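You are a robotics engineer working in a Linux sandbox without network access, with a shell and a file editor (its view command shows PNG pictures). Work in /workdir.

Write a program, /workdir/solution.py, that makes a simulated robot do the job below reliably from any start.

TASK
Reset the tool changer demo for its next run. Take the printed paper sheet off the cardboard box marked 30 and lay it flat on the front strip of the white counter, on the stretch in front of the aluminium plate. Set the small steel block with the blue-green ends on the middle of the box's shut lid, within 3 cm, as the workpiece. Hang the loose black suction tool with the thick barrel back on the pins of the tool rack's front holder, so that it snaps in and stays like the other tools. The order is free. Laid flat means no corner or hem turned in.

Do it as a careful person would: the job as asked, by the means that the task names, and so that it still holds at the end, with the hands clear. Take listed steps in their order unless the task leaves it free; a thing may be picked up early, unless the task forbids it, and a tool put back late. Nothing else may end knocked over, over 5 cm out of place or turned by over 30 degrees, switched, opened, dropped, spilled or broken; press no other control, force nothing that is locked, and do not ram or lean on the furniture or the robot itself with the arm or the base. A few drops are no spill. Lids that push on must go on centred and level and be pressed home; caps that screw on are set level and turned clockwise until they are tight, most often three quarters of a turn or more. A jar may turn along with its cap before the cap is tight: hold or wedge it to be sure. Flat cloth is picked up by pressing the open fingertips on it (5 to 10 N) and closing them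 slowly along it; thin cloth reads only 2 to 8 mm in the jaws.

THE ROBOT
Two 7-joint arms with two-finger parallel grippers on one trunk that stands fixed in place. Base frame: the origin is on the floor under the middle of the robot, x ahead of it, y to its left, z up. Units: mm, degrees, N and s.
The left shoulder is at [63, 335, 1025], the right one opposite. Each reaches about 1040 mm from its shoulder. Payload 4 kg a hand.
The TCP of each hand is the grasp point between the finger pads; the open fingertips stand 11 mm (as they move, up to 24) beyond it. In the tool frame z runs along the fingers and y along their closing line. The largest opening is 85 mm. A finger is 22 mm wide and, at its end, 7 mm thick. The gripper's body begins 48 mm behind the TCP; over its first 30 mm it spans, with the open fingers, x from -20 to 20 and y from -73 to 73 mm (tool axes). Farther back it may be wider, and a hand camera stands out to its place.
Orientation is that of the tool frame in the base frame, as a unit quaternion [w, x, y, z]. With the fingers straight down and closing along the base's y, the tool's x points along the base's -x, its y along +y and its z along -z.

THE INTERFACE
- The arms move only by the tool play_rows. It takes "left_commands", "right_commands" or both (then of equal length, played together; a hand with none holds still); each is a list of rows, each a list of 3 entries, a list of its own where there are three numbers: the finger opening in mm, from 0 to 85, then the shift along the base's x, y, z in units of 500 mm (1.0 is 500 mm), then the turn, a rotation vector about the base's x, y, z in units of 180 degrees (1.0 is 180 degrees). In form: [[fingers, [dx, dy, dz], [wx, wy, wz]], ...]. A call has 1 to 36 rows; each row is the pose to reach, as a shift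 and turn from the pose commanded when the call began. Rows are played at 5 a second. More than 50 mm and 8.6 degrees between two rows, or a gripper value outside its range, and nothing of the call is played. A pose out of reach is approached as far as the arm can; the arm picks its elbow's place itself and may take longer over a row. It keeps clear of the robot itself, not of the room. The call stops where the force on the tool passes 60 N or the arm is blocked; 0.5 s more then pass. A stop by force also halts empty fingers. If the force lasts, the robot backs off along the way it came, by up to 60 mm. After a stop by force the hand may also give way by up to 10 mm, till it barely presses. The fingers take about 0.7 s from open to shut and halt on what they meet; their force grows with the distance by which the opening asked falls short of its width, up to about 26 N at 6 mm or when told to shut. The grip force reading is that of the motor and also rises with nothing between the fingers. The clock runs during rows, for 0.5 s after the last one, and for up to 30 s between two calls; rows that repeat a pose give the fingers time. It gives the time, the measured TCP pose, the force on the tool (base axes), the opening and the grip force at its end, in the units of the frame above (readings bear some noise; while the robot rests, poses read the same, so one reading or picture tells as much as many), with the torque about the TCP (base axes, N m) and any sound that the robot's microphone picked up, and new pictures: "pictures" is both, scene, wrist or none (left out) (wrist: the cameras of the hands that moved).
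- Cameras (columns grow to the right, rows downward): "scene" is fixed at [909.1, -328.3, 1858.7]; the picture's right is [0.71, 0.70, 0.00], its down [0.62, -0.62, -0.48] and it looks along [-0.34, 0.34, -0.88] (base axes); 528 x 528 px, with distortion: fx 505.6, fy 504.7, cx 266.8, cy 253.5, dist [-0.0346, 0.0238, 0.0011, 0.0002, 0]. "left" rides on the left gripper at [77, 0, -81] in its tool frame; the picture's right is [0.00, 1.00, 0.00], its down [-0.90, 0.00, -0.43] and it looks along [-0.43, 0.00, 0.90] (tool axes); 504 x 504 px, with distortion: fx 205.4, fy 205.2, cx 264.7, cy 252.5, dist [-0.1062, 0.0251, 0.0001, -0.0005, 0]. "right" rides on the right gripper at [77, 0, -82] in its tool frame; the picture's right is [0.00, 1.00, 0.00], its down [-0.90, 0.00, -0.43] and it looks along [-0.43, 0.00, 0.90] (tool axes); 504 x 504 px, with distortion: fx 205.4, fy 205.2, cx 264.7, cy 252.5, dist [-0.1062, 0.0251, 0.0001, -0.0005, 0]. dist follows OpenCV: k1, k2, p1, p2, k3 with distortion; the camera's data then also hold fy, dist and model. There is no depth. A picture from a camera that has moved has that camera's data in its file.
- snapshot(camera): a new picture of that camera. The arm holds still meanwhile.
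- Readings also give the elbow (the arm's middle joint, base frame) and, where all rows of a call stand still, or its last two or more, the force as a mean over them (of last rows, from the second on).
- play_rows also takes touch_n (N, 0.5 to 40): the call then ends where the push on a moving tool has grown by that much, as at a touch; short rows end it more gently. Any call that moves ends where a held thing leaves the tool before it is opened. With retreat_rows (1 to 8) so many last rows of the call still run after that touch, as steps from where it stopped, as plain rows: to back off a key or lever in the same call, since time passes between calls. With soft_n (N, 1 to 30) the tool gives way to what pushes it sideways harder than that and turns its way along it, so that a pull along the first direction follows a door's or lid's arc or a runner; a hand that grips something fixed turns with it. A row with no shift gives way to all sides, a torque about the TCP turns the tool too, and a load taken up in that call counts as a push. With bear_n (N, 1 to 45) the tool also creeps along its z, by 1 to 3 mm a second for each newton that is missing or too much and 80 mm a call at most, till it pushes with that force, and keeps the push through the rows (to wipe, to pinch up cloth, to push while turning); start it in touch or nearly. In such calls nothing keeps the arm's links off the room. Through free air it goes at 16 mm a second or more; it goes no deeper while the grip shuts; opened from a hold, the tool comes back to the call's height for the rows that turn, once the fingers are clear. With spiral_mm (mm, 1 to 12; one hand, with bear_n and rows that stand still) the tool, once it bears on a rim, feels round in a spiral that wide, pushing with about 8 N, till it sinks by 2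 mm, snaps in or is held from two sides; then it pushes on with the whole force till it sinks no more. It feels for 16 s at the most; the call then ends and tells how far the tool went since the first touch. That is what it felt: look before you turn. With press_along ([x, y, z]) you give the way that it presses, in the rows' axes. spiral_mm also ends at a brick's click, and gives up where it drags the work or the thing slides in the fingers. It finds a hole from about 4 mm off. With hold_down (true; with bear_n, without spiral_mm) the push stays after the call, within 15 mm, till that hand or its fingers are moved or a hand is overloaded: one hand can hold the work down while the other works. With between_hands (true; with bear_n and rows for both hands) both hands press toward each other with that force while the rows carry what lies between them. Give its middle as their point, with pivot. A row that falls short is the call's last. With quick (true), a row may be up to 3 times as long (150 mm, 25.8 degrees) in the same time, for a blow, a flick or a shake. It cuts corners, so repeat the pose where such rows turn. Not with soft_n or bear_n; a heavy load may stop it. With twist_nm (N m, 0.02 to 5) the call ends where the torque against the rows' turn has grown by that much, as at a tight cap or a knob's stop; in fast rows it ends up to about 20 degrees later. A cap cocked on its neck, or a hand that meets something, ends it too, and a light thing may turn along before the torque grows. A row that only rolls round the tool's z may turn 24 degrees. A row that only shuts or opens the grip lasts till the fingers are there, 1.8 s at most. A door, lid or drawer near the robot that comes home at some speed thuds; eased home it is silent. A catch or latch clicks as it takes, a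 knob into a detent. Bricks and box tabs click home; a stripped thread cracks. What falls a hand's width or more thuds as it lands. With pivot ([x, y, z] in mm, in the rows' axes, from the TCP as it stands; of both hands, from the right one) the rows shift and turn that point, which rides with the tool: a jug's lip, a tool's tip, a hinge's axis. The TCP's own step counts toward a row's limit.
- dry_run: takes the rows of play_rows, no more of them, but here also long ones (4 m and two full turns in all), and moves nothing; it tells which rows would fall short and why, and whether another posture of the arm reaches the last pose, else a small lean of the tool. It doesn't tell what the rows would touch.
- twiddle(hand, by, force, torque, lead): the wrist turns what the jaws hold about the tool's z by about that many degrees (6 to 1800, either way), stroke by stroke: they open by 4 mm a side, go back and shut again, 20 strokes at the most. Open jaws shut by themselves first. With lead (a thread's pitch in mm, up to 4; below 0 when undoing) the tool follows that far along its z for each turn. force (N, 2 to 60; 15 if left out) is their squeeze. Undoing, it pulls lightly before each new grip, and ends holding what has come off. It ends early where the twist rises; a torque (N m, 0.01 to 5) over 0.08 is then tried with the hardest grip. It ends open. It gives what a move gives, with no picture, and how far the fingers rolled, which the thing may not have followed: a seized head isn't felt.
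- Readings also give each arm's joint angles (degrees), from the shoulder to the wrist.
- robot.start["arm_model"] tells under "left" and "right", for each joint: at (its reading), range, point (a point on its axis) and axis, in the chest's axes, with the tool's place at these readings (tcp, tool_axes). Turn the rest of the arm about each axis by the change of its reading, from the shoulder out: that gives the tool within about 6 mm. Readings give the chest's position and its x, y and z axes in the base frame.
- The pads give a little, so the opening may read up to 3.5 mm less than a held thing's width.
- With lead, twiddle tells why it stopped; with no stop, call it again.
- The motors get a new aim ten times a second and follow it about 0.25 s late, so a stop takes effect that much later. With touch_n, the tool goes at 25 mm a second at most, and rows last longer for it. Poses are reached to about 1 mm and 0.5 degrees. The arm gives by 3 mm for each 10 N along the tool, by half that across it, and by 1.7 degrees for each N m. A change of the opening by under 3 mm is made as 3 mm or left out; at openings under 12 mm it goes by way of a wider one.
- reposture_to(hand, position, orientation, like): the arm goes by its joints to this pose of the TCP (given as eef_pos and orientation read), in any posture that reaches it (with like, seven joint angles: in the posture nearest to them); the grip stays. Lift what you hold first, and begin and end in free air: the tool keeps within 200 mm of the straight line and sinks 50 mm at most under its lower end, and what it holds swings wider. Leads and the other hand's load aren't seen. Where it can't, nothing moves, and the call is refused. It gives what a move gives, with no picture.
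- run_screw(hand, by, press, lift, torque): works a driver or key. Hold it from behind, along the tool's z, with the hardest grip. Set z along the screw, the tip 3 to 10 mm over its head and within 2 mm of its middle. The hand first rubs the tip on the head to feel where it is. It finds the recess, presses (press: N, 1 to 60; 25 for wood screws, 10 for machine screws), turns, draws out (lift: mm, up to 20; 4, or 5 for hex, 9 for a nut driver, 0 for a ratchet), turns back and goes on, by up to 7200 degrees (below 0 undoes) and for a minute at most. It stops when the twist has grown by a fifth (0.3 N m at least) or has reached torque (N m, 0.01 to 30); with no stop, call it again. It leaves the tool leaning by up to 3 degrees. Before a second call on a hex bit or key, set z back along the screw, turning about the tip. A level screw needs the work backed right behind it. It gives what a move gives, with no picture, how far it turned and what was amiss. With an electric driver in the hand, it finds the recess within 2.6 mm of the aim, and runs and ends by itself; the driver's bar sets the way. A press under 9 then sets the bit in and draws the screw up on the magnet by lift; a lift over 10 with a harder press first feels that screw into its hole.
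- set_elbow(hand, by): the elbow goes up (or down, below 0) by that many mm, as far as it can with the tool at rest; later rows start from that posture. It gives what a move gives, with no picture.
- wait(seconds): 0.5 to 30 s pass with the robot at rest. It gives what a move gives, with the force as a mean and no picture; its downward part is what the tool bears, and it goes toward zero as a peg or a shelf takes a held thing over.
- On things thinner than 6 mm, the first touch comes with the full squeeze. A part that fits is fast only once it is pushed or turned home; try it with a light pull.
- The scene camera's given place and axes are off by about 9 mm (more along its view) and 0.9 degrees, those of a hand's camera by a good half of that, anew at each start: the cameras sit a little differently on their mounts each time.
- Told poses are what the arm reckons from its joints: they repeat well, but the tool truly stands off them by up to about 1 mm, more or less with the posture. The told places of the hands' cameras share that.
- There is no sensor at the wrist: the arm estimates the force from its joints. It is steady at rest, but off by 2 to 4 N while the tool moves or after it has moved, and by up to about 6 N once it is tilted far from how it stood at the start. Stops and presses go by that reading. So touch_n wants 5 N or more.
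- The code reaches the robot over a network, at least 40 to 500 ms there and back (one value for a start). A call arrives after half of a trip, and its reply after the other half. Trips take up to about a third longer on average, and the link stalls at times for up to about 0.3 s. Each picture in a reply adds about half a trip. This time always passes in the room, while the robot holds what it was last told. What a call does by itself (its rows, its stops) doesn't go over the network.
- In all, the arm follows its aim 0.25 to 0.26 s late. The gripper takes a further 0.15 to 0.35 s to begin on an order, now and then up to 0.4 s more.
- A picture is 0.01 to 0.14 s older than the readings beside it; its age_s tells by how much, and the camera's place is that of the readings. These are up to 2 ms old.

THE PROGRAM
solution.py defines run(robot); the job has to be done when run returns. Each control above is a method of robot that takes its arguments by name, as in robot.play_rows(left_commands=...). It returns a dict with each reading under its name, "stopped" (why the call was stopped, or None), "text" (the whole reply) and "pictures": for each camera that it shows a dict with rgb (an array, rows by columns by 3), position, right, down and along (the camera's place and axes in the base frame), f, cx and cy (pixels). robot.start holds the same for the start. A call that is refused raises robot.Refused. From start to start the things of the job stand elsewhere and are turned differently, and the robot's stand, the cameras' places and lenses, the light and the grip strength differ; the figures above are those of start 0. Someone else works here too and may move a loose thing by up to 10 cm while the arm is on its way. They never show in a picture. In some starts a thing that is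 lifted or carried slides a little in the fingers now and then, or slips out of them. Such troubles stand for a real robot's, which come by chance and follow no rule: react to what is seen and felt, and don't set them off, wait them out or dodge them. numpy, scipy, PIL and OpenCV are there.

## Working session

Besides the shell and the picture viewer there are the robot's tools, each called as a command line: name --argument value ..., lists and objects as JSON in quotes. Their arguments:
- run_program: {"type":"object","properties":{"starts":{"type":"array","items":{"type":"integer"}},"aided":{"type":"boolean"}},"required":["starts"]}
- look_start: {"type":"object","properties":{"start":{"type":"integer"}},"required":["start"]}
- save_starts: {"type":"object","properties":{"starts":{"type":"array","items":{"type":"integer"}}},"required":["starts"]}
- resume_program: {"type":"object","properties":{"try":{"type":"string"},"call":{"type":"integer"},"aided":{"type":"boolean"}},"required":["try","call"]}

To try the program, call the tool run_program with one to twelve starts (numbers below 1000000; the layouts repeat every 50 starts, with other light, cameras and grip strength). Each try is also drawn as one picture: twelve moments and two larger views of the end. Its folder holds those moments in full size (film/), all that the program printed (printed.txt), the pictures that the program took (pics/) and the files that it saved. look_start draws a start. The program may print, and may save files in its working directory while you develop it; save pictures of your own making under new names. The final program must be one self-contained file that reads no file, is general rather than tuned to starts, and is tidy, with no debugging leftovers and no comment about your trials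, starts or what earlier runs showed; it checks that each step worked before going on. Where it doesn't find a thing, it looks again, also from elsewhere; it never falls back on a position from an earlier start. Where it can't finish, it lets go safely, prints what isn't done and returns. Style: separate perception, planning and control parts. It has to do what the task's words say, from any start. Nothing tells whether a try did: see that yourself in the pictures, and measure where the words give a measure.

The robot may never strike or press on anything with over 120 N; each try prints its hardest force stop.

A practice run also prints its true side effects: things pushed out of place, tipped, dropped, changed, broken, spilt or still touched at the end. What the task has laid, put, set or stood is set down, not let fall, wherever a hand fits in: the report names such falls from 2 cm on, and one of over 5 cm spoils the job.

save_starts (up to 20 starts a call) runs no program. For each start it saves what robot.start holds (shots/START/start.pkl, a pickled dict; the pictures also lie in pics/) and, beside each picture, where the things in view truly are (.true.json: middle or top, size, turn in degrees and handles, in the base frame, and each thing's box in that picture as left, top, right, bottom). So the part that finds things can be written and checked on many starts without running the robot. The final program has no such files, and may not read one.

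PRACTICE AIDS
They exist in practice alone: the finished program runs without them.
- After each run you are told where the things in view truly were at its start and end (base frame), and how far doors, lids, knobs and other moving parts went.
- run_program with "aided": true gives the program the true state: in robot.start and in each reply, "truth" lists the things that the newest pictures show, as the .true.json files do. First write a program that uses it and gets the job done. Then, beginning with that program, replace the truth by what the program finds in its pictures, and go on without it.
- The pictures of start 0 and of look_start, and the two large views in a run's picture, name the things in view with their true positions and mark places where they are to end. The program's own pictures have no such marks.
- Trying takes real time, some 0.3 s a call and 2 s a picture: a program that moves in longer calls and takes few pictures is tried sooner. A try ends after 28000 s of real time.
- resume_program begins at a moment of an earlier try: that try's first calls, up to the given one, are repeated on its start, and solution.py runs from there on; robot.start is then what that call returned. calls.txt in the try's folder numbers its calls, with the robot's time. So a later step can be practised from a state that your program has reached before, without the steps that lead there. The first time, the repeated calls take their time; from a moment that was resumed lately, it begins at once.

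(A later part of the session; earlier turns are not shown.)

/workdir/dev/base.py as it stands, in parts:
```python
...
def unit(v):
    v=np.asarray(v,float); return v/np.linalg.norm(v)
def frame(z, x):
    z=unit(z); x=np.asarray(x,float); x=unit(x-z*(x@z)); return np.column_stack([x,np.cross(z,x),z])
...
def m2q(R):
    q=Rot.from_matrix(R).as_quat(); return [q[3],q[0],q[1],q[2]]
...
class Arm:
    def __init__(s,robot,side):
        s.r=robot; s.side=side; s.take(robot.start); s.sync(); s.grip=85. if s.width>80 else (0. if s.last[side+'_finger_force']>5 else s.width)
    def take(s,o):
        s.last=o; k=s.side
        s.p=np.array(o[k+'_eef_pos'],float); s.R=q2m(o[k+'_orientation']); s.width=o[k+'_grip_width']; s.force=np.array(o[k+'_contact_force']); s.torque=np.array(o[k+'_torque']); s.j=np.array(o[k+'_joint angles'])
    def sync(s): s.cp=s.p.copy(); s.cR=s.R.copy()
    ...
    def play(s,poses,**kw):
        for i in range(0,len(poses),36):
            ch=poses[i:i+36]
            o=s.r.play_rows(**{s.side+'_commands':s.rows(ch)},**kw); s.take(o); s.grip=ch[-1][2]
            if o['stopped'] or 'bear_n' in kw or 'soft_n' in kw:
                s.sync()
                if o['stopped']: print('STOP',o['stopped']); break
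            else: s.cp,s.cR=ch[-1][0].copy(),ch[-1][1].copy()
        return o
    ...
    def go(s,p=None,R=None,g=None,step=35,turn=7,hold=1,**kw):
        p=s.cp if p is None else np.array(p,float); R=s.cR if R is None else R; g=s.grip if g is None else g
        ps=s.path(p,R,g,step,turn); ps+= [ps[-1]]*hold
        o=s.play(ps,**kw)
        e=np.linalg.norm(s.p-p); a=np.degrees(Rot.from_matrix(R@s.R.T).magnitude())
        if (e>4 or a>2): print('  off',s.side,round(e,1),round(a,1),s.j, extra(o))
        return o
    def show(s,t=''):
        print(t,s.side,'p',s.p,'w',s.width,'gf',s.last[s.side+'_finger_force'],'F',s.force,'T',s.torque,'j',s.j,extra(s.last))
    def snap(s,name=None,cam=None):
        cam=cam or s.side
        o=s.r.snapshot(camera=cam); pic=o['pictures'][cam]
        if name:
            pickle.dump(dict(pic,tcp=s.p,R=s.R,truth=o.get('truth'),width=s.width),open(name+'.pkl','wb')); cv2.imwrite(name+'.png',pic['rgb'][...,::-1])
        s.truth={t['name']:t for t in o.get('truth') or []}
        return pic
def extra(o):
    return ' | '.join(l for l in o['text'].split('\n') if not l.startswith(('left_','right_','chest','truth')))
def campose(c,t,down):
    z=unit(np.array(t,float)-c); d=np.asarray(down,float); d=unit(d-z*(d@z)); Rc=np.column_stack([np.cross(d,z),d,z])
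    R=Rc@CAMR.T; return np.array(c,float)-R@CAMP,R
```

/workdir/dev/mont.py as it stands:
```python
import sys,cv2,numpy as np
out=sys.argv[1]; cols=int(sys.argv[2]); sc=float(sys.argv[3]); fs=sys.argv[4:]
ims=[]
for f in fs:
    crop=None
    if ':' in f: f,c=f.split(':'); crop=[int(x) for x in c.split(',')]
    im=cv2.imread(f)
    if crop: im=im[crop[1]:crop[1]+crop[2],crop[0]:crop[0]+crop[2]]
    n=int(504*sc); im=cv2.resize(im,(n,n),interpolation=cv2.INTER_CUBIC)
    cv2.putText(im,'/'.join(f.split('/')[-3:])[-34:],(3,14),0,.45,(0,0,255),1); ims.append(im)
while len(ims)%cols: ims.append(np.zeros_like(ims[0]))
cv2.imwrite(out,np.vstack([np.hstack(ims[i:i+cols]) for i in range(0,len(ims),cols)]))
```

View /workdir/pics/a.png

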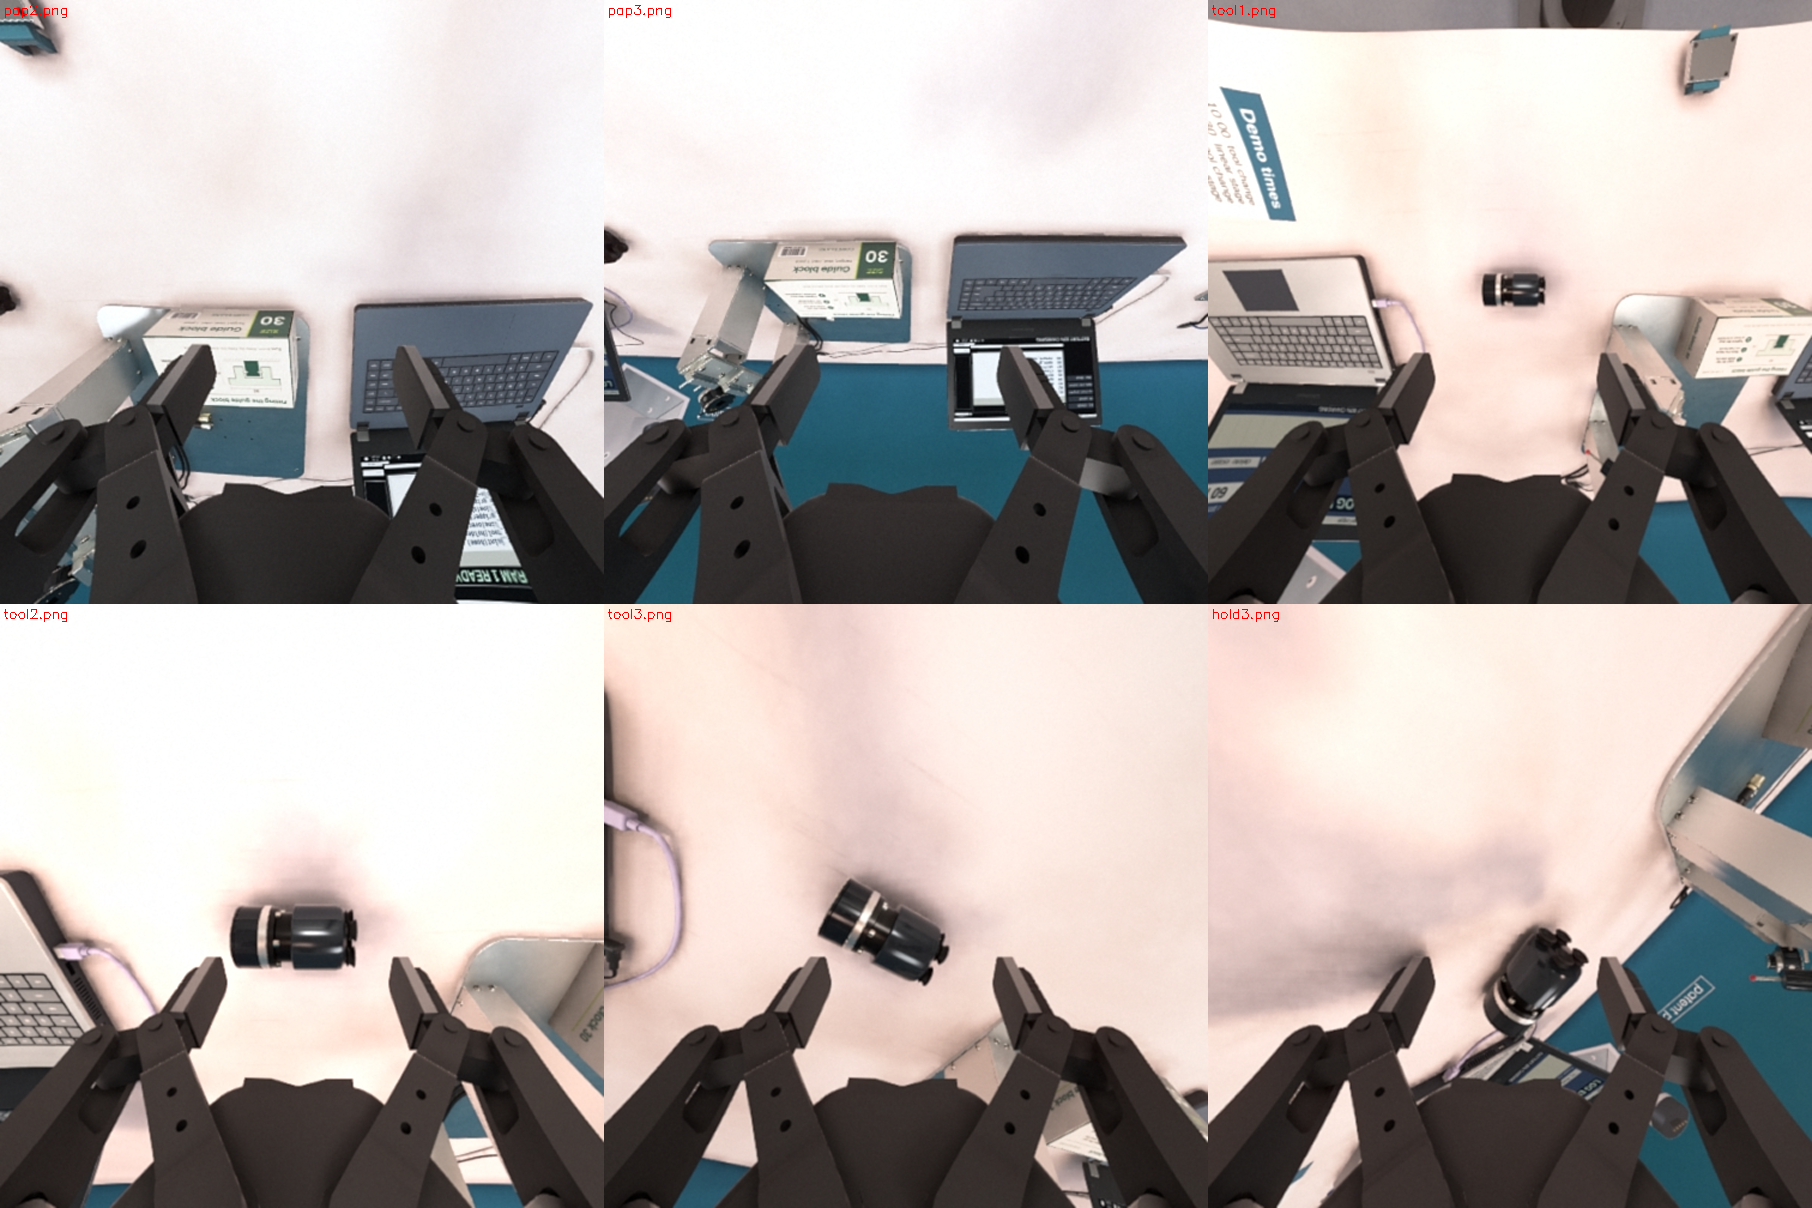

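View /workdir/runs/005_start0/film.png

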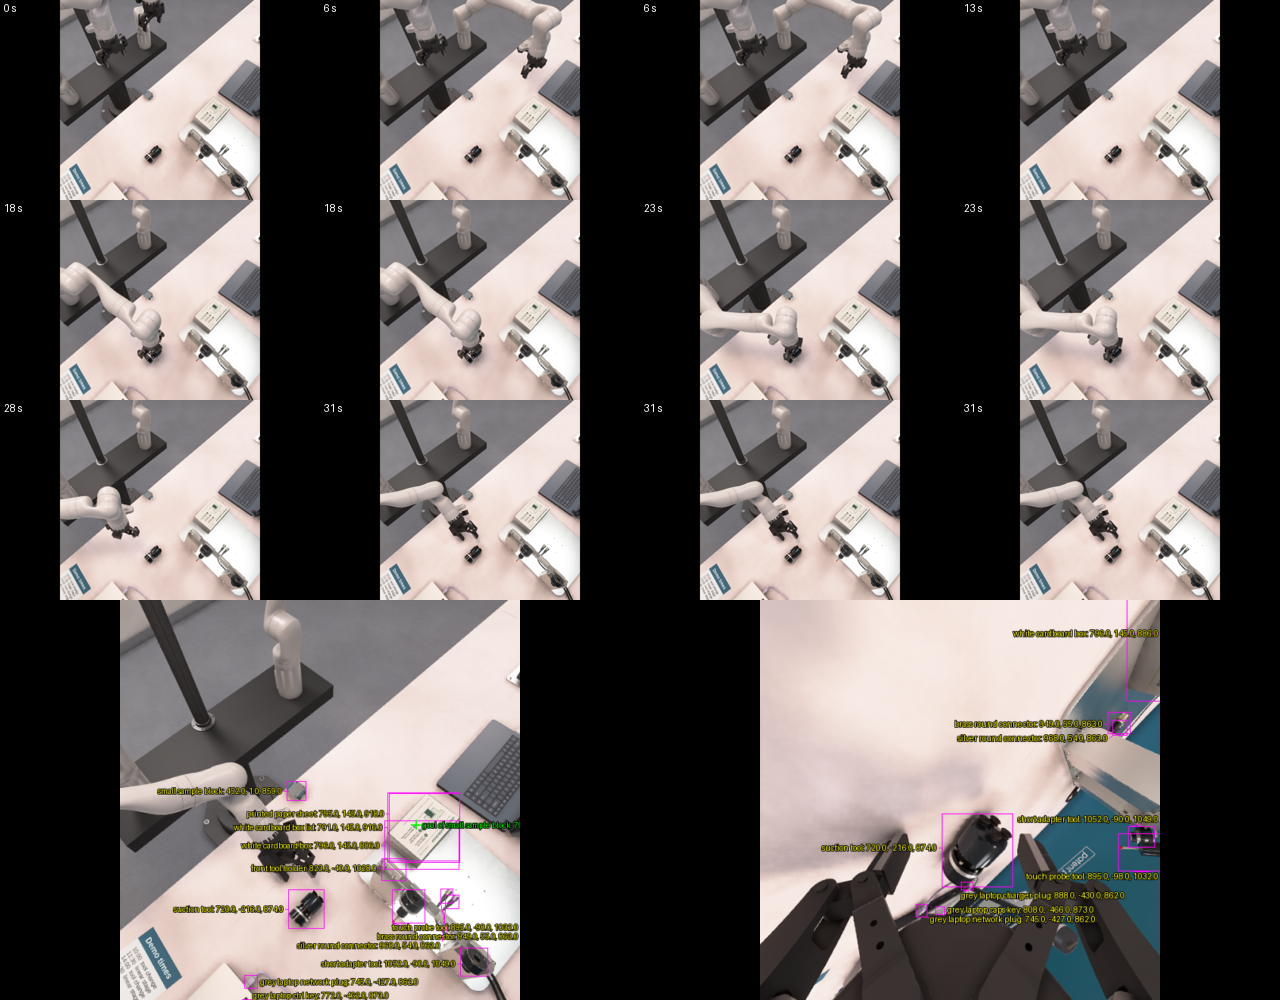

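```bash
cd /workdir/dev; cat > kin.py <<'EOF'
class Kin:
    def __init__(s,start,side):
        m=start['arm_model'][side]; s.at=np.array(m['at']); s.rng=np.array(m['range']); s.pt=np.array(m['point']); s.ax=np.array([unit(a) for a in m['axis']])
        s.tcp=np.array(m['tcp']); s.R0=np.array(m['tool_axes']).T; s.o=np.array(start['chest position']); s.C=np.array(start['chest axes']).T
        s.K=[np.array([[0,-a[2],a[1]],[a[2],0,-a[0]],[-a[1],a[0],0]]) for a in s.ax]; s.K2=[k@k for k in s.K]
    def fk(s,q):
        R=s.C.copy(); t=s.o.copy(); P=np.empty((7,3)); A=np.empty((7,3)); d=np.radians(q-s.at); I=np.eye(3)
        for i in range(7):
            P[i]=R@s.pt[i]+t; A[i]=R@s.ax[i]
            R=R@(I+np.sin(d[i])*s.K[i]+(1-np.cos(d[i]))*s.K2[i]); t=P[i]-R@s.pt[i]
        return R@s.tcp+t,R@s.R0,P,A
    def ik(s,p,R,q0,margin=4,it=60):
        q=np.array(q0,float); lo=s.rng[:,0]+margin; hi=s.rng[:,1]-margin; q=np.clip(q,lo,hi)
        for _ in range(it):
            x,M,P,A=s.fk(q); e=np.r_[p-x,300*cv2.Rodrigues(R@M.T)[0].ravel()]
            if np.linalg.norm(e)<.5: return q
            J=np.vstack([np.cross(A,x-P).T,300*A.T])
            for k in range(2):
                dq=np.degrees(J.T@np.linalg.solve(J@J.T+100*np.eye(6),e))
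                st=((q<=lo)&(dq<0))|((q>=hi)&(dq>0))
                if not st.any(): break
                J[:,st]=0
            q=np.clip(q+dq*min(1,20/np.abs(dq).max()),lo,hi)
    def margin(s,q): return np.min(np.minimum(q-s.rng[:,0],s.rng[:,1]-q))
EOF
python3 - <<'EOF'
exec(open('base.py').read()); exec(open('kin.py').read())
d=pickle.load(open('../shots/0/start.pkl','rb'))
for side in('left','right'):
    k=Kin(d,side); x,M,P,A=k.fk(np.zeros(7)); print(side,x,'\n',M,'\n',np.c_[P,A])
k=Kin(d,'right'); print(k.fk(np.array([-18.9,59.8,-72.6,112.1,114.8,68.,18.]))[0], [647.8,-174.3,892.2])
k=Kin(d,'left'); print(k.fk(np.array([ -5.9,11.6,-20.5,102.,21.1,33.8,153.1]))[0], [597.7,258.1,1064.1])
EOF
cat /workdir/runs/005_start0/calls.txt | cut -c1-200 | head -12
```

```text
left [  59.95  328.67 2069.23] 
 [[-1. -0. -0.]
 [ 0. -1. -0.]
 [-0. -0.  1.]] 
 [[  60.1   330.    896.3     0.      0.     -1.  ]
 [  60.11  335.37 1024.7    -0.      1.      0.  ]
 [  60.05  341.74 1235.12   -0.      0.      1.  ]
 [  60.1   335.36 1445.43   -0.      1.      0.  ]
 [  60.06  329.03 1653.86   -0.     -0.      1.  ]
 [  60.06  328.79 1759.73    0.      1.      0.  ]
 [  59.97  328.63 1927.13   -0.     -0.      1.  ]]
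right [  60.08 -328.66 2069.27] 
 [[-1.  0.  0.]
 [-0. -1.  0.]
 [ 0.  0.  1.]] 
 [[  60.1  -330.    896.3     0.      0.      1.  ]
 [  60.12 -335.36 1024.7     0.      1.      0.  ]
 [  60.11 -341.74 1235.12   -0.     -0.     -1.  ]
 [  60.15 -335.36 1445.48   -0.      1.     -0.  ]
 [  60.14 -328.96 1653.88    0.     -0.     -1.  ]
 [  60.13 -328.79 1759.77   -0.      1.     -0.  ]
 [  60.1  -328.65 1927.27   -0.     -0.     -1.  ]]
[ 647.89 -174.26  891.82] [647.8, -174.3, 892.2]
[ 598.5   258.36 1064.07] [597.7, 258.1, 1064.1]
1 2.6 s play_rows
2 3.9 s play_rows
3 4.0 s snapshot
4 5.8 s play_rows
5 6.0 s snapshot
6 8.2 s play_rows
7 8.3 s snapshot
8 12.6 s play_rows
9 15.7 s play_rows
10 15.9 s snapshot
11 17.9 s play_rows
12 18.1 s snapshot
```

```bash
cd /workdir/dev; python3 - <<'EOF'
s=open('base.py').read()
s=s.replace("if o['stopped'] or 'bear_n' in kw or 'soft_n' in kw:","if o['stopped'] or 'bear_n' in kw or 'soft_n' in kw or 'out of reach' in o['text']:")
s=s.replace("s.r=robot; s.side=side;","s.r=robot; s.side=side; s.kin=Kin(robot.start,side) if 'arm_model' in robot.start else None;")
s=s.replace("    def show(s","""    def travel(s,p,R,like=None):
        p=np.array(p,float); rng=np.random.default_rng(0); best=None; ref=s.j if like is None else np.array(like)
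        for i in range(40):
            q=s.kin.ik(p,R,ref+rng.normal(0,3*i,7))
            if q is None: continue
            P=s.kin.fk(q)[2]
            c=np.linalg.norm(q-ref)+3*max(0,25-s.kin.margin(q))+2*max(0,1150-P[3,2])
            if best is None or c<best[0]: best=c,q
        if best is None: print('no ik',p); return False
        try: o=s.r.reposture_to(hand=s.side,position=p.tolist(),orientation=m2q(R),like=best[1].tolist())
        except s.r.Refused as e: print('refused',e,best[1]); return False
        s.take(o); s.sync(); print('travel',p,s.p-p,best[1],s.j,extra(o)); return True
    def show(s""")
open('base.py','w').write(s)
EOF
cat > e1.py <<'EOF'
def run(robot):
    L=Arm(robot,'left'); R=Arm(robot,'right')
    H=np.array([823,-55,1040.]); T=np.array([720,-216,874.])
    def v(A,n,c,t,d):
        if A.travel(*campose(c,t,d)): A.snap(n)
    v(R,'h1',[660,-70,1060],H,[0,0,-1])
    R.go(R.cp+[50,0,0]); R.snap('h2')
    R.go(R.cp+[-50,-80,50])
    v(R,'h3',[760,-170,1120],H,[-1,0,-1])
    v(R,'h4',[810,-170,1150],H,[-1,0,0])
    v(R,'h5',[800,-200,1030],H,[-1,0,0])
    R.go(R.cp+[-80,0,120])
    v(R,'h6',[780,-60,1190],H,[-1,0,0])
    R.go(R.cp+[-150,-150,0])
    v(R,'t1',[600,-240,1000],T+[0,-25,0],[0,0,-1])
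    R.go([690,-245,905],frame([1,0,-.6],[0,0,1])); R.snap('t2')
    R.go([715,-245,925],frame([.3,0,-1],[1,0,0])); R.snap('t3')
    R.go([660,-245,925]); R.go([660,-245,880]); R.snap('t4')
    R.go([600,-245,1000])
    v(L,'p1',[680,150,1120],[795,150,900],[0,0,-1])
    L.go([770,150,975],frame([.6,0,-1],[1,0,0])); L.snap('p2')
    L.go([680,150,900],frame([1,0,-.4],[0,0,1])); L.snap('p3')
EOF
cat base.py kin.py e1.py > ../solution.py
```

```text
(no output)
```

run_program --starts '[0]' --aided true

```text
start 0: the program ran to its end; ended at 59 s after 30 calls; force stops 0; side effects: none; picture: runs/006_start0/film.png
truly, at the start (base frame, mm): printed paper sheet middle [795.0, 145.0, 918.0], its own corners [[741.0, 228.0, 918.0], [742.0, 63.0, 920.0], [849.0, 63.0, 918.0], [848.0, 228.0, 919.0]], 100% lying open; counter front strip top [555.0, 170.0, 850.0], turned -90.0 degrees; small sample block middle [452.0, 1.0, 859.0], turned -173.0 degrees; box top top [796.0, 145.0, 918.0], turned -90.0 degrees; front tool holder middle [823.0, -40.0, 1028.0], turned 87.0 degrees
truly, at the end (base frame, mm): printed paper sheet middle [795.0, 145.0, 918.0], its own corners [[741.0, 228.0, 918.0], [742.0, 63.0, 920.0], [849.0, 63.0, 918.0], [848.0, 228.0, 919.0]], 100% lying open; small sample block middle [452.0, 1.0, 859.0], turned -173.0 degrees; box top top [796.0, 145.0, 918.0], turned -90.0 degrees; front tool holder middle [823.0, -40.0, 1028.0], turned 87.0 degrees; white cardboard box lid middle [791.0, 145.0, 916.0], turned to -0.0 degrees (shut 0.0, open 165.0); white cardboard box middle [796.0, 145.0, 886.0], turned -90.0 degrees; suction tool middle [720.0, -216.0, 874.0], turned -90.0 degrees; dark laptop right key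 middle [821.0, 338.0, 868.0], slid to -0.0 (shut 0.0, open 2.0); dark laptop end key middle [840.0, 339.0, 868.0], slid to -0.0 (shut 0.0, open 2.0); dark laptop down key middle [820.0, 356.0, 868.0], slid to -0.0 (shut 0.0, open 2.0); dark laptop pgdn key middle [858.0, 339.0, 868.0], slid to -0.0 (shut 0.0, open 2.0); dark laptop up key middle [820.0, 374.0, 868.0], slid to -0.0 (shut 0.0, open 2.0); grey laptop network plug middle [745.0, -427.0, 862.0], turned 1.0 degrees; dark laptop shift key middle [838.0, 372.0, 868.0], slid to -0.0 (shut 0.0, open 2.0); dark laptop pgup key middle [877.0, 340.0, 868.0], slid to -0.0 (shut 0.0, open 2.0); dark laptop left key middle [819.0, 392.0, 868.0], slid to -0.0 (shut 0.0, open 2.0)
truly, parts that move: white cardboard box lid turns from 0 (shut) to 165 (open) degrees: -0 at the start, -0 to -0 on the way, -0 at the end; grey laptop ctrl key slides from 0 (shut) to 2 (open) mm: -0 at the start, -0 to -0 on the way, -0 at the end; dark laptop right key slides from 0 (shut) to 2 (open) mm: -0 at the start, -0 to -0 on the way, -0 at the end; grey laptop shift key slides from 0 (shut) to 2 (open) mm: -0 at the start, -0 to -0 on the way, -0 at the end; grey laptop fn key slides from 0 (shut) to 2 (open) mm: -0 at the start, -0 to -0 on the way, -0 at the end; grey laptop caps key slides from 0 (shut) to 2 (open) mm: -0 at the start, -0 to -0 on the way, -0 at the end; grey laptop tab key slides from 0 (shut) to 2 (open) mm: -0 at the start, -0 to -0 on the way, -0 at the end; grey laptop menu key slides from 0 (shut) to 2 (open) mm: -0 at the start, -0 to -0 on the way, -0 at the end
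refused it found no way there; nothing moved [ 56.32  71.24  41.04  99.19 138.97  73.17 159.28]
travel [ 778.32  -92.11 1041.46] [-0.02 -0.09 -0.26] [   4.06   43.72    2.87   93.55 -121.44   53.04  109.93] [   3.6   44.     2.3   93.3 -121.3   53.1  110.2] clock: 11.1
travel [ 784.47  -91.11 1074.54] [-0.37 -0.49 -0.44] [ 19.15  41.37  29.47  67.57 -74.91  57.59  19.37] [ 19.5  41.5  30.3  67.7 -75.6  57.9  19.8] clock: 17.0
travel [ 782.77  -89.47 1037.62] [ 0.43 -0.23  0.58] [   6.74   56.04   14.51   85.31 -125.09   80.19   48.74] [   6.7   56.2   14.5   85.1 -125.1   80.4   48.6] clock: 20.8
travel [ 776.39  -56.27 1078.  ] [ 0.31 -0.03  0.1 ] [ 56.4   54.49  79.8   60.46 -58.89  57.93   4.02] [ 55.5  52.8  75.5  59.9 -54.6  56.4   2.6] clock: 27.3
solution.py:92: RuntimeWarning: divide by zero encountered in scalar divide
  q=np.clip(q+dq*min(1,20/np.abs(dq).max()),lo,hi)
travel [ 648.74 -240.41  899.03] [-0.14 -0.19  0.17] [ 41.26  49.23  33.7  133.07  -7.61 -60.6  -26.05] [ 40.2  48.6  31.9 132.9  -8.7 -60.4 -24.2] clock: 35.9
travel [ 699.01  150.   1009.5 ] [-0.21 -0.3  -0.4 ] [ 38.94  27.7   20.34 104.11 -90.4  -10.53  70.23] [ 38.7  27.7  19.9 104.1 -90.1 -10.7  70. ] clock: 51.9
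```

```bash
cd /workdir/runs/006_start0; python3 /workdir/dev/mont.py /workdir/pics/a.png 2 1.7 h3.png h4.png h5.png h6.png; python3 /workdir/dev/mont.py /workdir/pics/b.png 3 1.2 t2.png:140,170,250 t3.png:140,170,250 t4.png:140,170,250 p1.png p2.png p3.png
```

```text
(no output)
```

View /workdir/pics/a.png

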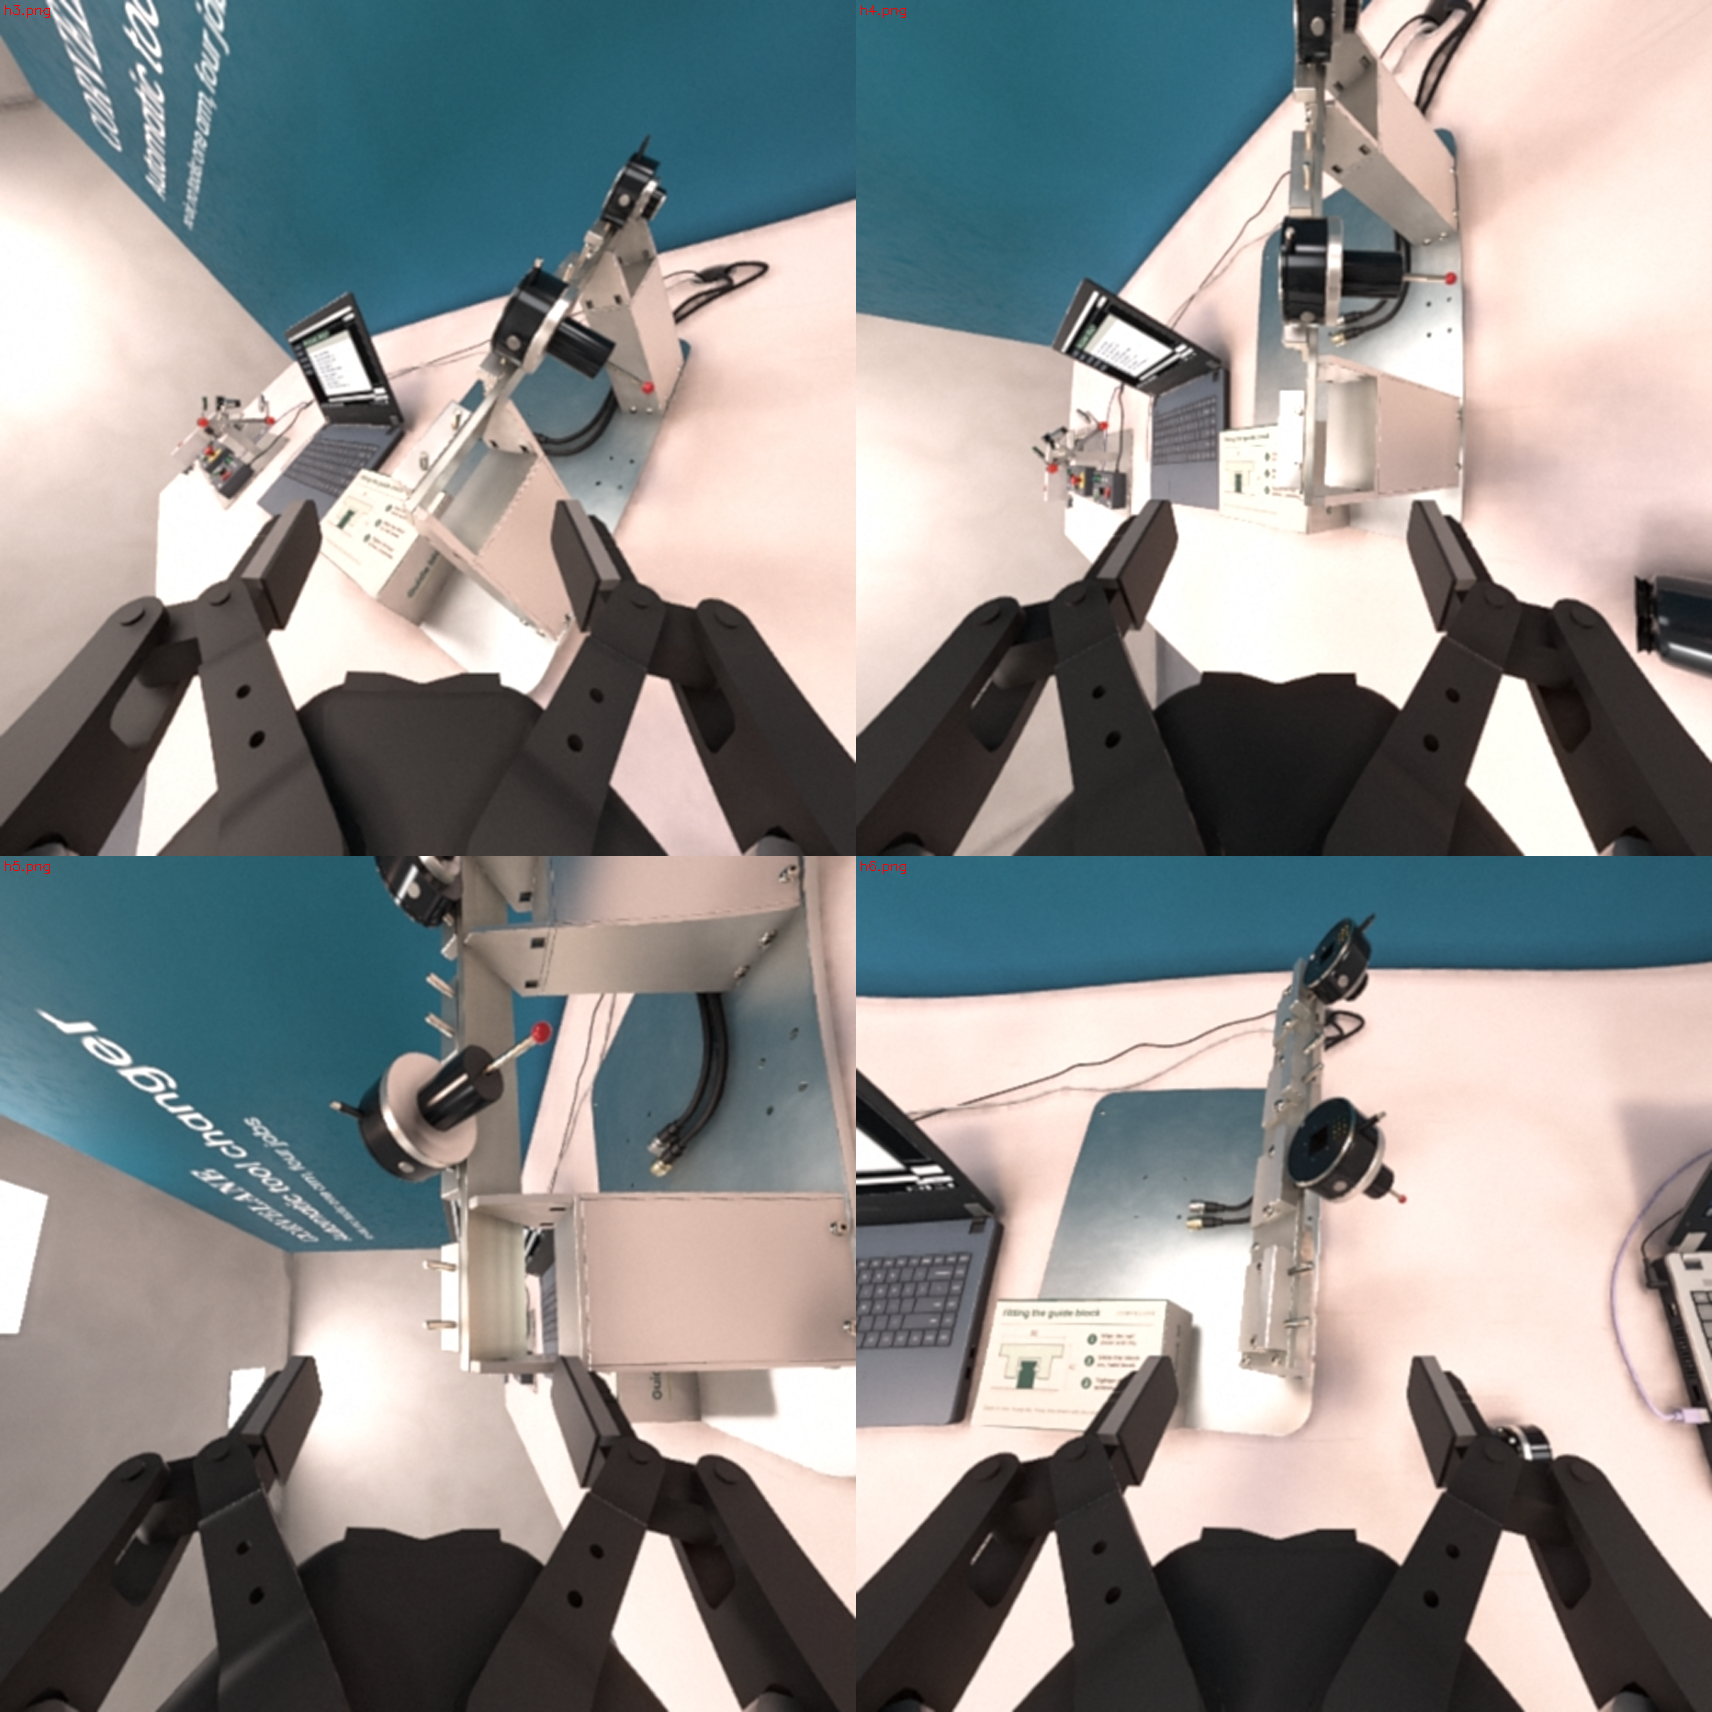

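View /workdir/pics/b.png

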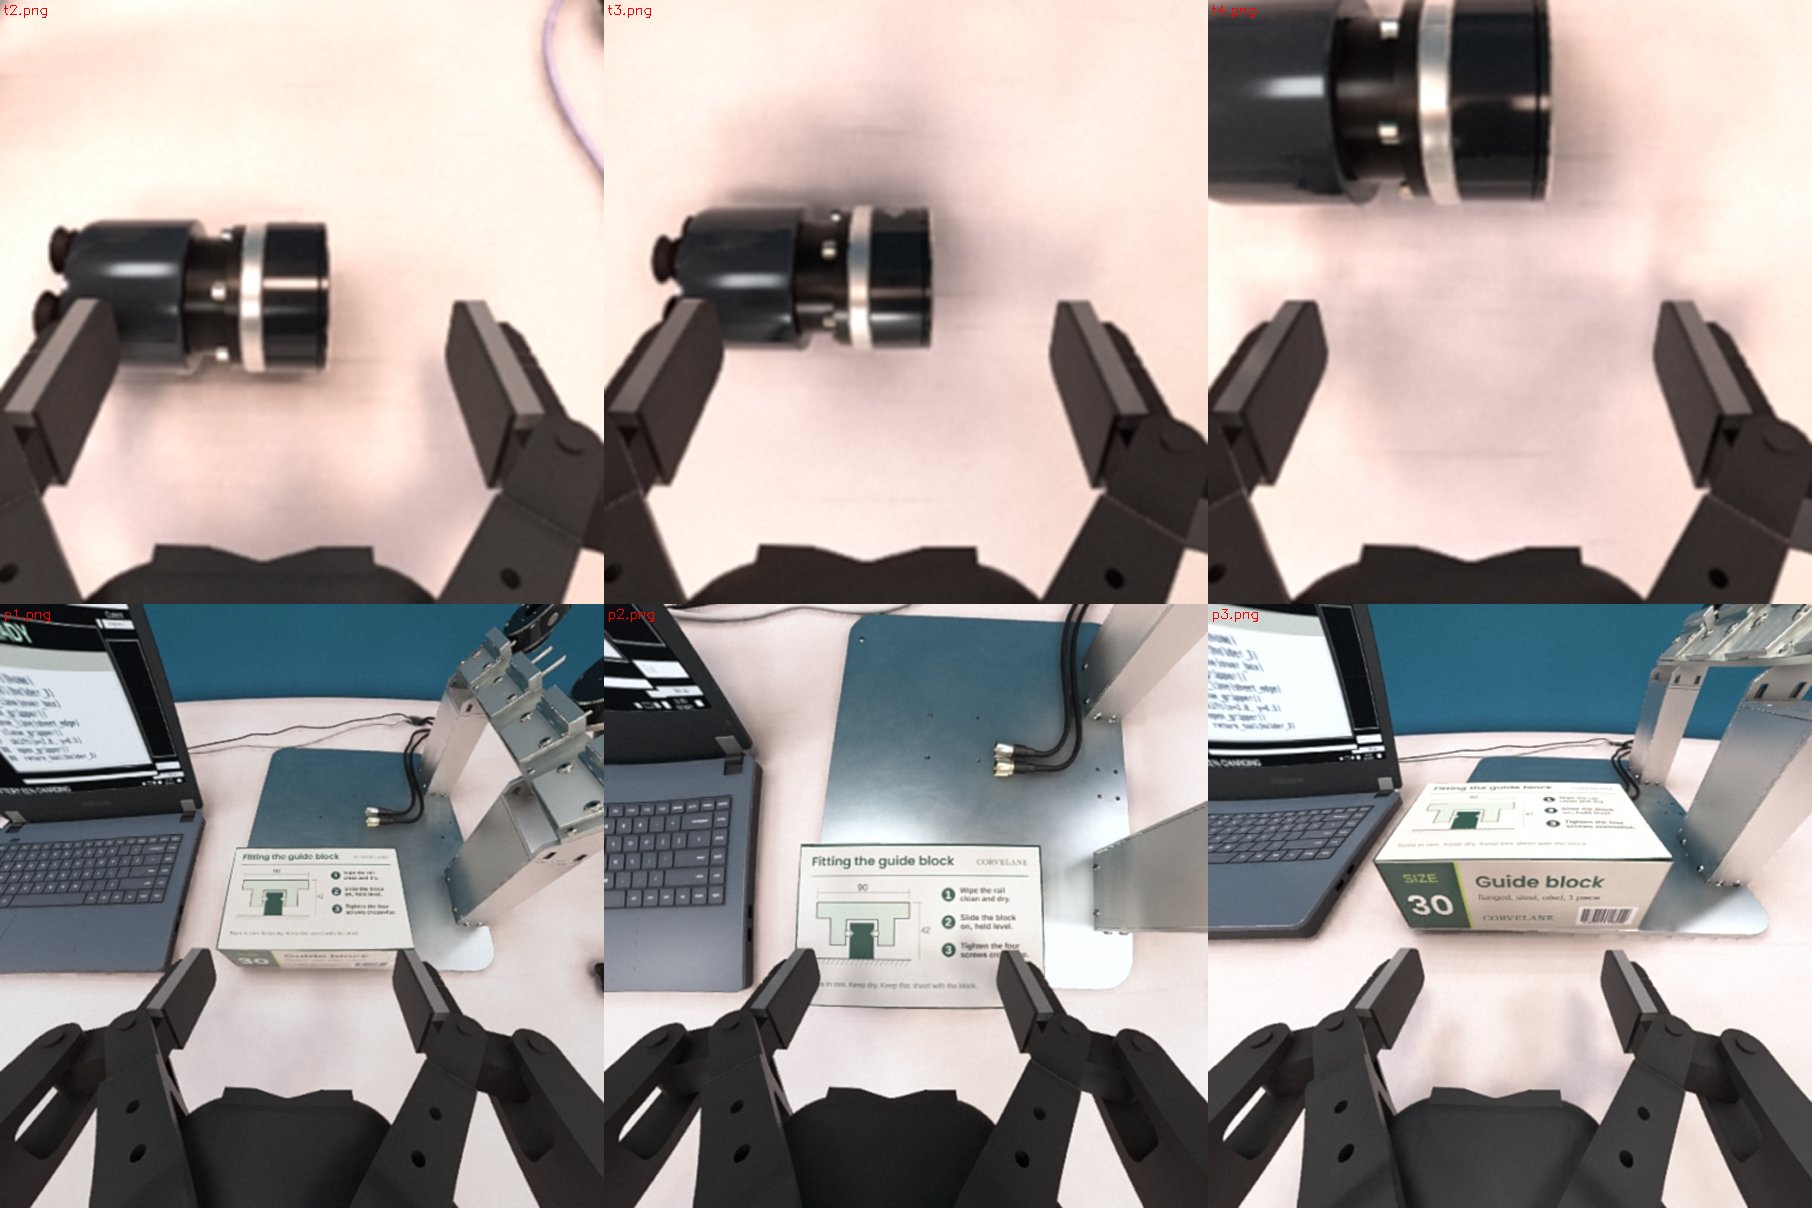

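```bash
cd /workdir/dev; sed -i 's|20/np.abs(dq).max()|20/(1e-9+np.abs(dq).max())|' kin.py; sed -i "s|print('travel',p,s.p-p,best\[1\],s.j,extra(o))|print('travel',p,s.j)|" base.py; cat > e1.py <<'EOF'
def run(robot):
    L=Arm(robot,'left'); R=Arm(robot,'right')
    T=np.array([720,-216,874.])
    G=frame([0,0,-1],[0,-1,0])
    R.travel([620,-200,1000],G)
    R.go([720,-200,925],G); R.snap('a0')
    R.go([720,-200,876],G,step=15); R.snap('a1')
    R.go(g=0,hold=3); R.show('grip'); R.snap('a2'); print(R.truth['suction tool'])
    R.go([700,-200,930],step=15); R.go([560,-100,1050]); R.show()
    G2=frame([0,1,0],[0,0,1])
    R.travel([500,0,1100],G2); R.snap('a3'); print(R.truth['suction tool'])
    Hd=np.array([500,0,1148.])
    def v(A,n,c,t,d):
        if A.travel(*campose(c,t,d)): A.snap(n)
    L.travel([500,100,1225],frame([0,-1,0],[0,0,-1])); L.snap('b0')
    L.go([500,30,1225]); L.snap('b1')
    L.go([500,0,1215]); L.snap('b2')
    L.go([520,0,1215]); L.snap('b3')
    L.go([480,0,1215]); L.snap('b4')
    L.go([500,0,1260]); L.snap('b5')
    L.go([500,70,1260]); 
    L.go([500,70,1200],frame([0,0,-1],[0,1,0]))
    L.travel([500,70,1200],frame([0,0,-1],[0,-1,0])); L.snap('b6')
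    L.go([500,60,1160]); L.snap('b7')
    print(L.truth['suction tool'])
EOF
cat base.py kin.py e1.py > ../solution.py
```

```text
(no output)
```

run_program --starts '[0]' --aided true

```text
start 0: the program ran to its end; ended at 50 s after 28 calls; force stops 0; side effects: suction tool is still touched; picture: runs/007_start0/film.png
truly, at the start (base frame, mm): printed paper sheet middle [795.0, 145.0, 918.0], its own corners [[741.0, 228.0, 918.0], [742.0, 63.0, 920.0], [849.0, 63.0, 918.0], [848.0, 228.0, 919.0]], 100% lying open; counter front strip top [555.0, 170.0, 850.0], turned -90.0 degrees; small sample block middle [452.0, 1.0, 859.0], turned -173.0 degrees; box top top [796.0, 145.0, 918.0], turned -90.0 degrees; front tool holder middle [823.0, -40.0, 1028.0], turned 87.0 degrees
truly, at the end (base frame, mm): printed paper sheet middle [795.0, 145.0, 918.0], its own corners [[741.0, 228.0, 918.0], [742.0, 63.0, 920.0], [849.0, 63.0, 918.0], [848.0, 228.0, 919.0]], 100% lying open; counter front strip top [555.0, 170.0, 850.0], turned -90.0 degrees; small sample block middle [452.0, 1.0, 859.0], turned -173.0 degrees; box top top [796.0, 145.0, 918.0], turned -90.0 degrees; front tool holder middle [823.0, -40.0, 1028.0], turned 87.0 degrees; suction tool middle [560.0, -116.0, 1048.0], turned -90.0 degrees; touch probe tool middle [895.0, -98.0, 1032.0], turned 87.0 degrees; white cardboard box lid middle [791.0, 145.0, 916.0], turned to -0.0 degrees (shut 0.0, open 165.0); white cardboard box middle [796.0, 145.0, 886.0], turned -90.0 degrees; grey laptop network plug middle [745.0, -427.0, 862.0], turned 1.0 degrees
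truly, parts that move: grey laptop ctrl key slides from 0 (shut) to 2 (open) mm: -0 at the start, -0 to -0 on the way, -0 at the end; grey laptop shift key slides from 0 (shut) to 2 (open) mm: -0 at the start, -0 to -0 on the way, -0 at the end; grey laptop caps key slides from 0 (shut) to 2 (open) mm: -0 at the start, -0 to -0 on the way, -0 at the end; grey laptop tab key slides from 0 (shut) to 2 (open) mm: -0 at the start, -0 to -0 on the way, -0 at the end; grey laptop menu key slides from 0 (shut) to 2 (open) mm: -0 at the start, -0 to -0 on the way, -0 at the end; grey laptop alt key slides from 0 (shut) to 2 (open) mm: -0 at the start, -0 to -0 on the way, -0 at the end; white cardboard box lid turns from 0 (shut) to 165 (open) degrees: -0 at the start, -0 to -0 on the way, -0 at the end
travel [ 620. -200. 1000.] [ 37.2  45.7  56.6  61.  -36.7  89.5 -80.3]
grip right p [ 719.9 -200.2  876. ] w 47.6 gf 25.2 F [ 0.2  1.9 -0.2] T [-0.08 -0.07  0.12] j [ 25.4  64.1  51.2  41.3 -44.5  87.5 -84.4] clock: 18.7 | right joints allow a turn about the tool's z of: [90.0, -280.0]
{'name': 'suction tool', 'centre': [720.0, -216.0, 874.0], 'size': [85.0, 48.0, 48.0], 'yaw': -90.0, 'tilt': 1, 'foot_top_z': [850.0, 899.0]}
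 right p [ 560.6 -100.1 1050.6] w 47.6 gf 24.6 F [ 1.7  0.8 -4.2] T [ 0.03  0.15 -0.02] j [ 50.3  41.6  59.5  59.4 -35.1  95.2 -92.2] clock: 22.7 | right joints allow a turn about the tool's z of: [90.0, -290.0]
refused it found no way there; nothing moved [ -3.9   38.56  -9.45 106.44  90.53 -83.18 -35.23]
{'name': 'suction tool', 'centre': [561.0, -116.0, 1048.0], 'size': [85.0, 48.0, 48.0], 'yaw': -90.0, 'tilt': 1, 'foot_top_z': [1024.0, 1073.0]}
travel [ 500.  100. 1225.] [-19.   27.2 -12.4  97.5 -80.8  93.3 -55.9]
no ik [ 500.   70. 1200.]
{'name': 'suction tool', 'centre': [560.0, -116.0, 1048.0], 'size': [85.0, 48.0, 48.0], 'yaw': -90.0, 'tilt': 1, 'foot_top_z': [1024.0, 1073.0]}
```

```bash
cd /workdir/dev; head -12 ../runs/007_start0/calls.txt; python3 - <<'EOF'
s=open('base.py').read()
s=s.replace("print('no ik',p); return False","raise RuntimeError('no ik %s'%p)").replace("print('refused',e,best[1]); return False","raise RuntimeError('refused %s %s'%(e,best[1]))")
open('base.py','w').write(s)
EOF
cat > e1.py <<'EOF'
def run(robot):
    print(robot.start.keys())
    L=Arm(robot,'left'); R=Arm(robot,'right')
    z=unit([1,1.6,0])
    R.go([560,-30,1130],frame(z,[0,0,-1])); R.snap('a3'); print(R.truth['suction tool']); R.show()
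    Hd=np.array([560,-30,1130-48.])
    L.travel([520,150,1005],frame([.4,-1,0],[0,0,1])); L.snap('b0')
    R.go([560,-30,1130],frame([0,1,0],[0,0,-1])); R.snap('a4'); print(R.truth['suction tool']); R.show()
    L.go([560,50,1005],frame([0,-1,0],[0,0,1])); L.snap('b1')
    L.go([560,-20,1015]); L.snap('b2')
    L.go([580,-20,1015]); L.snap('b3')
    L.go([540,-20,1015]); L.snap('b4')
    L.go([560,-40,1008]); L.snap('b5')
    L.go([560,-20,975]); L.snap('b6')
    L.go([560,-20,1015])
    R.go([560,-30,1130],frame([1,1,0],[0,0,-1])); L.snap('b7'); R.show()
    R.go([560,-30,1130],frame([1,0,0],[0,0,-1])); L.snap('b8'); R.show()
    print(L.truth['suction tool'])
EOF
cat base.py kin.py e1.py > ../solution.py
```

```text
1 12.5 s reposture_to
2 14.2 s play_rows
3 14.3 s snapshot
4 16.1 s play_rows
5 16.3 s snapshot
6 18.7 s play_rows
7 18.8 s snapshot
8 20.6 s play_rows
9 22.7 s play_rows
10 23.4 s snapshot
11 35.1 s reposture_to
12 35.3 s snapshot
```

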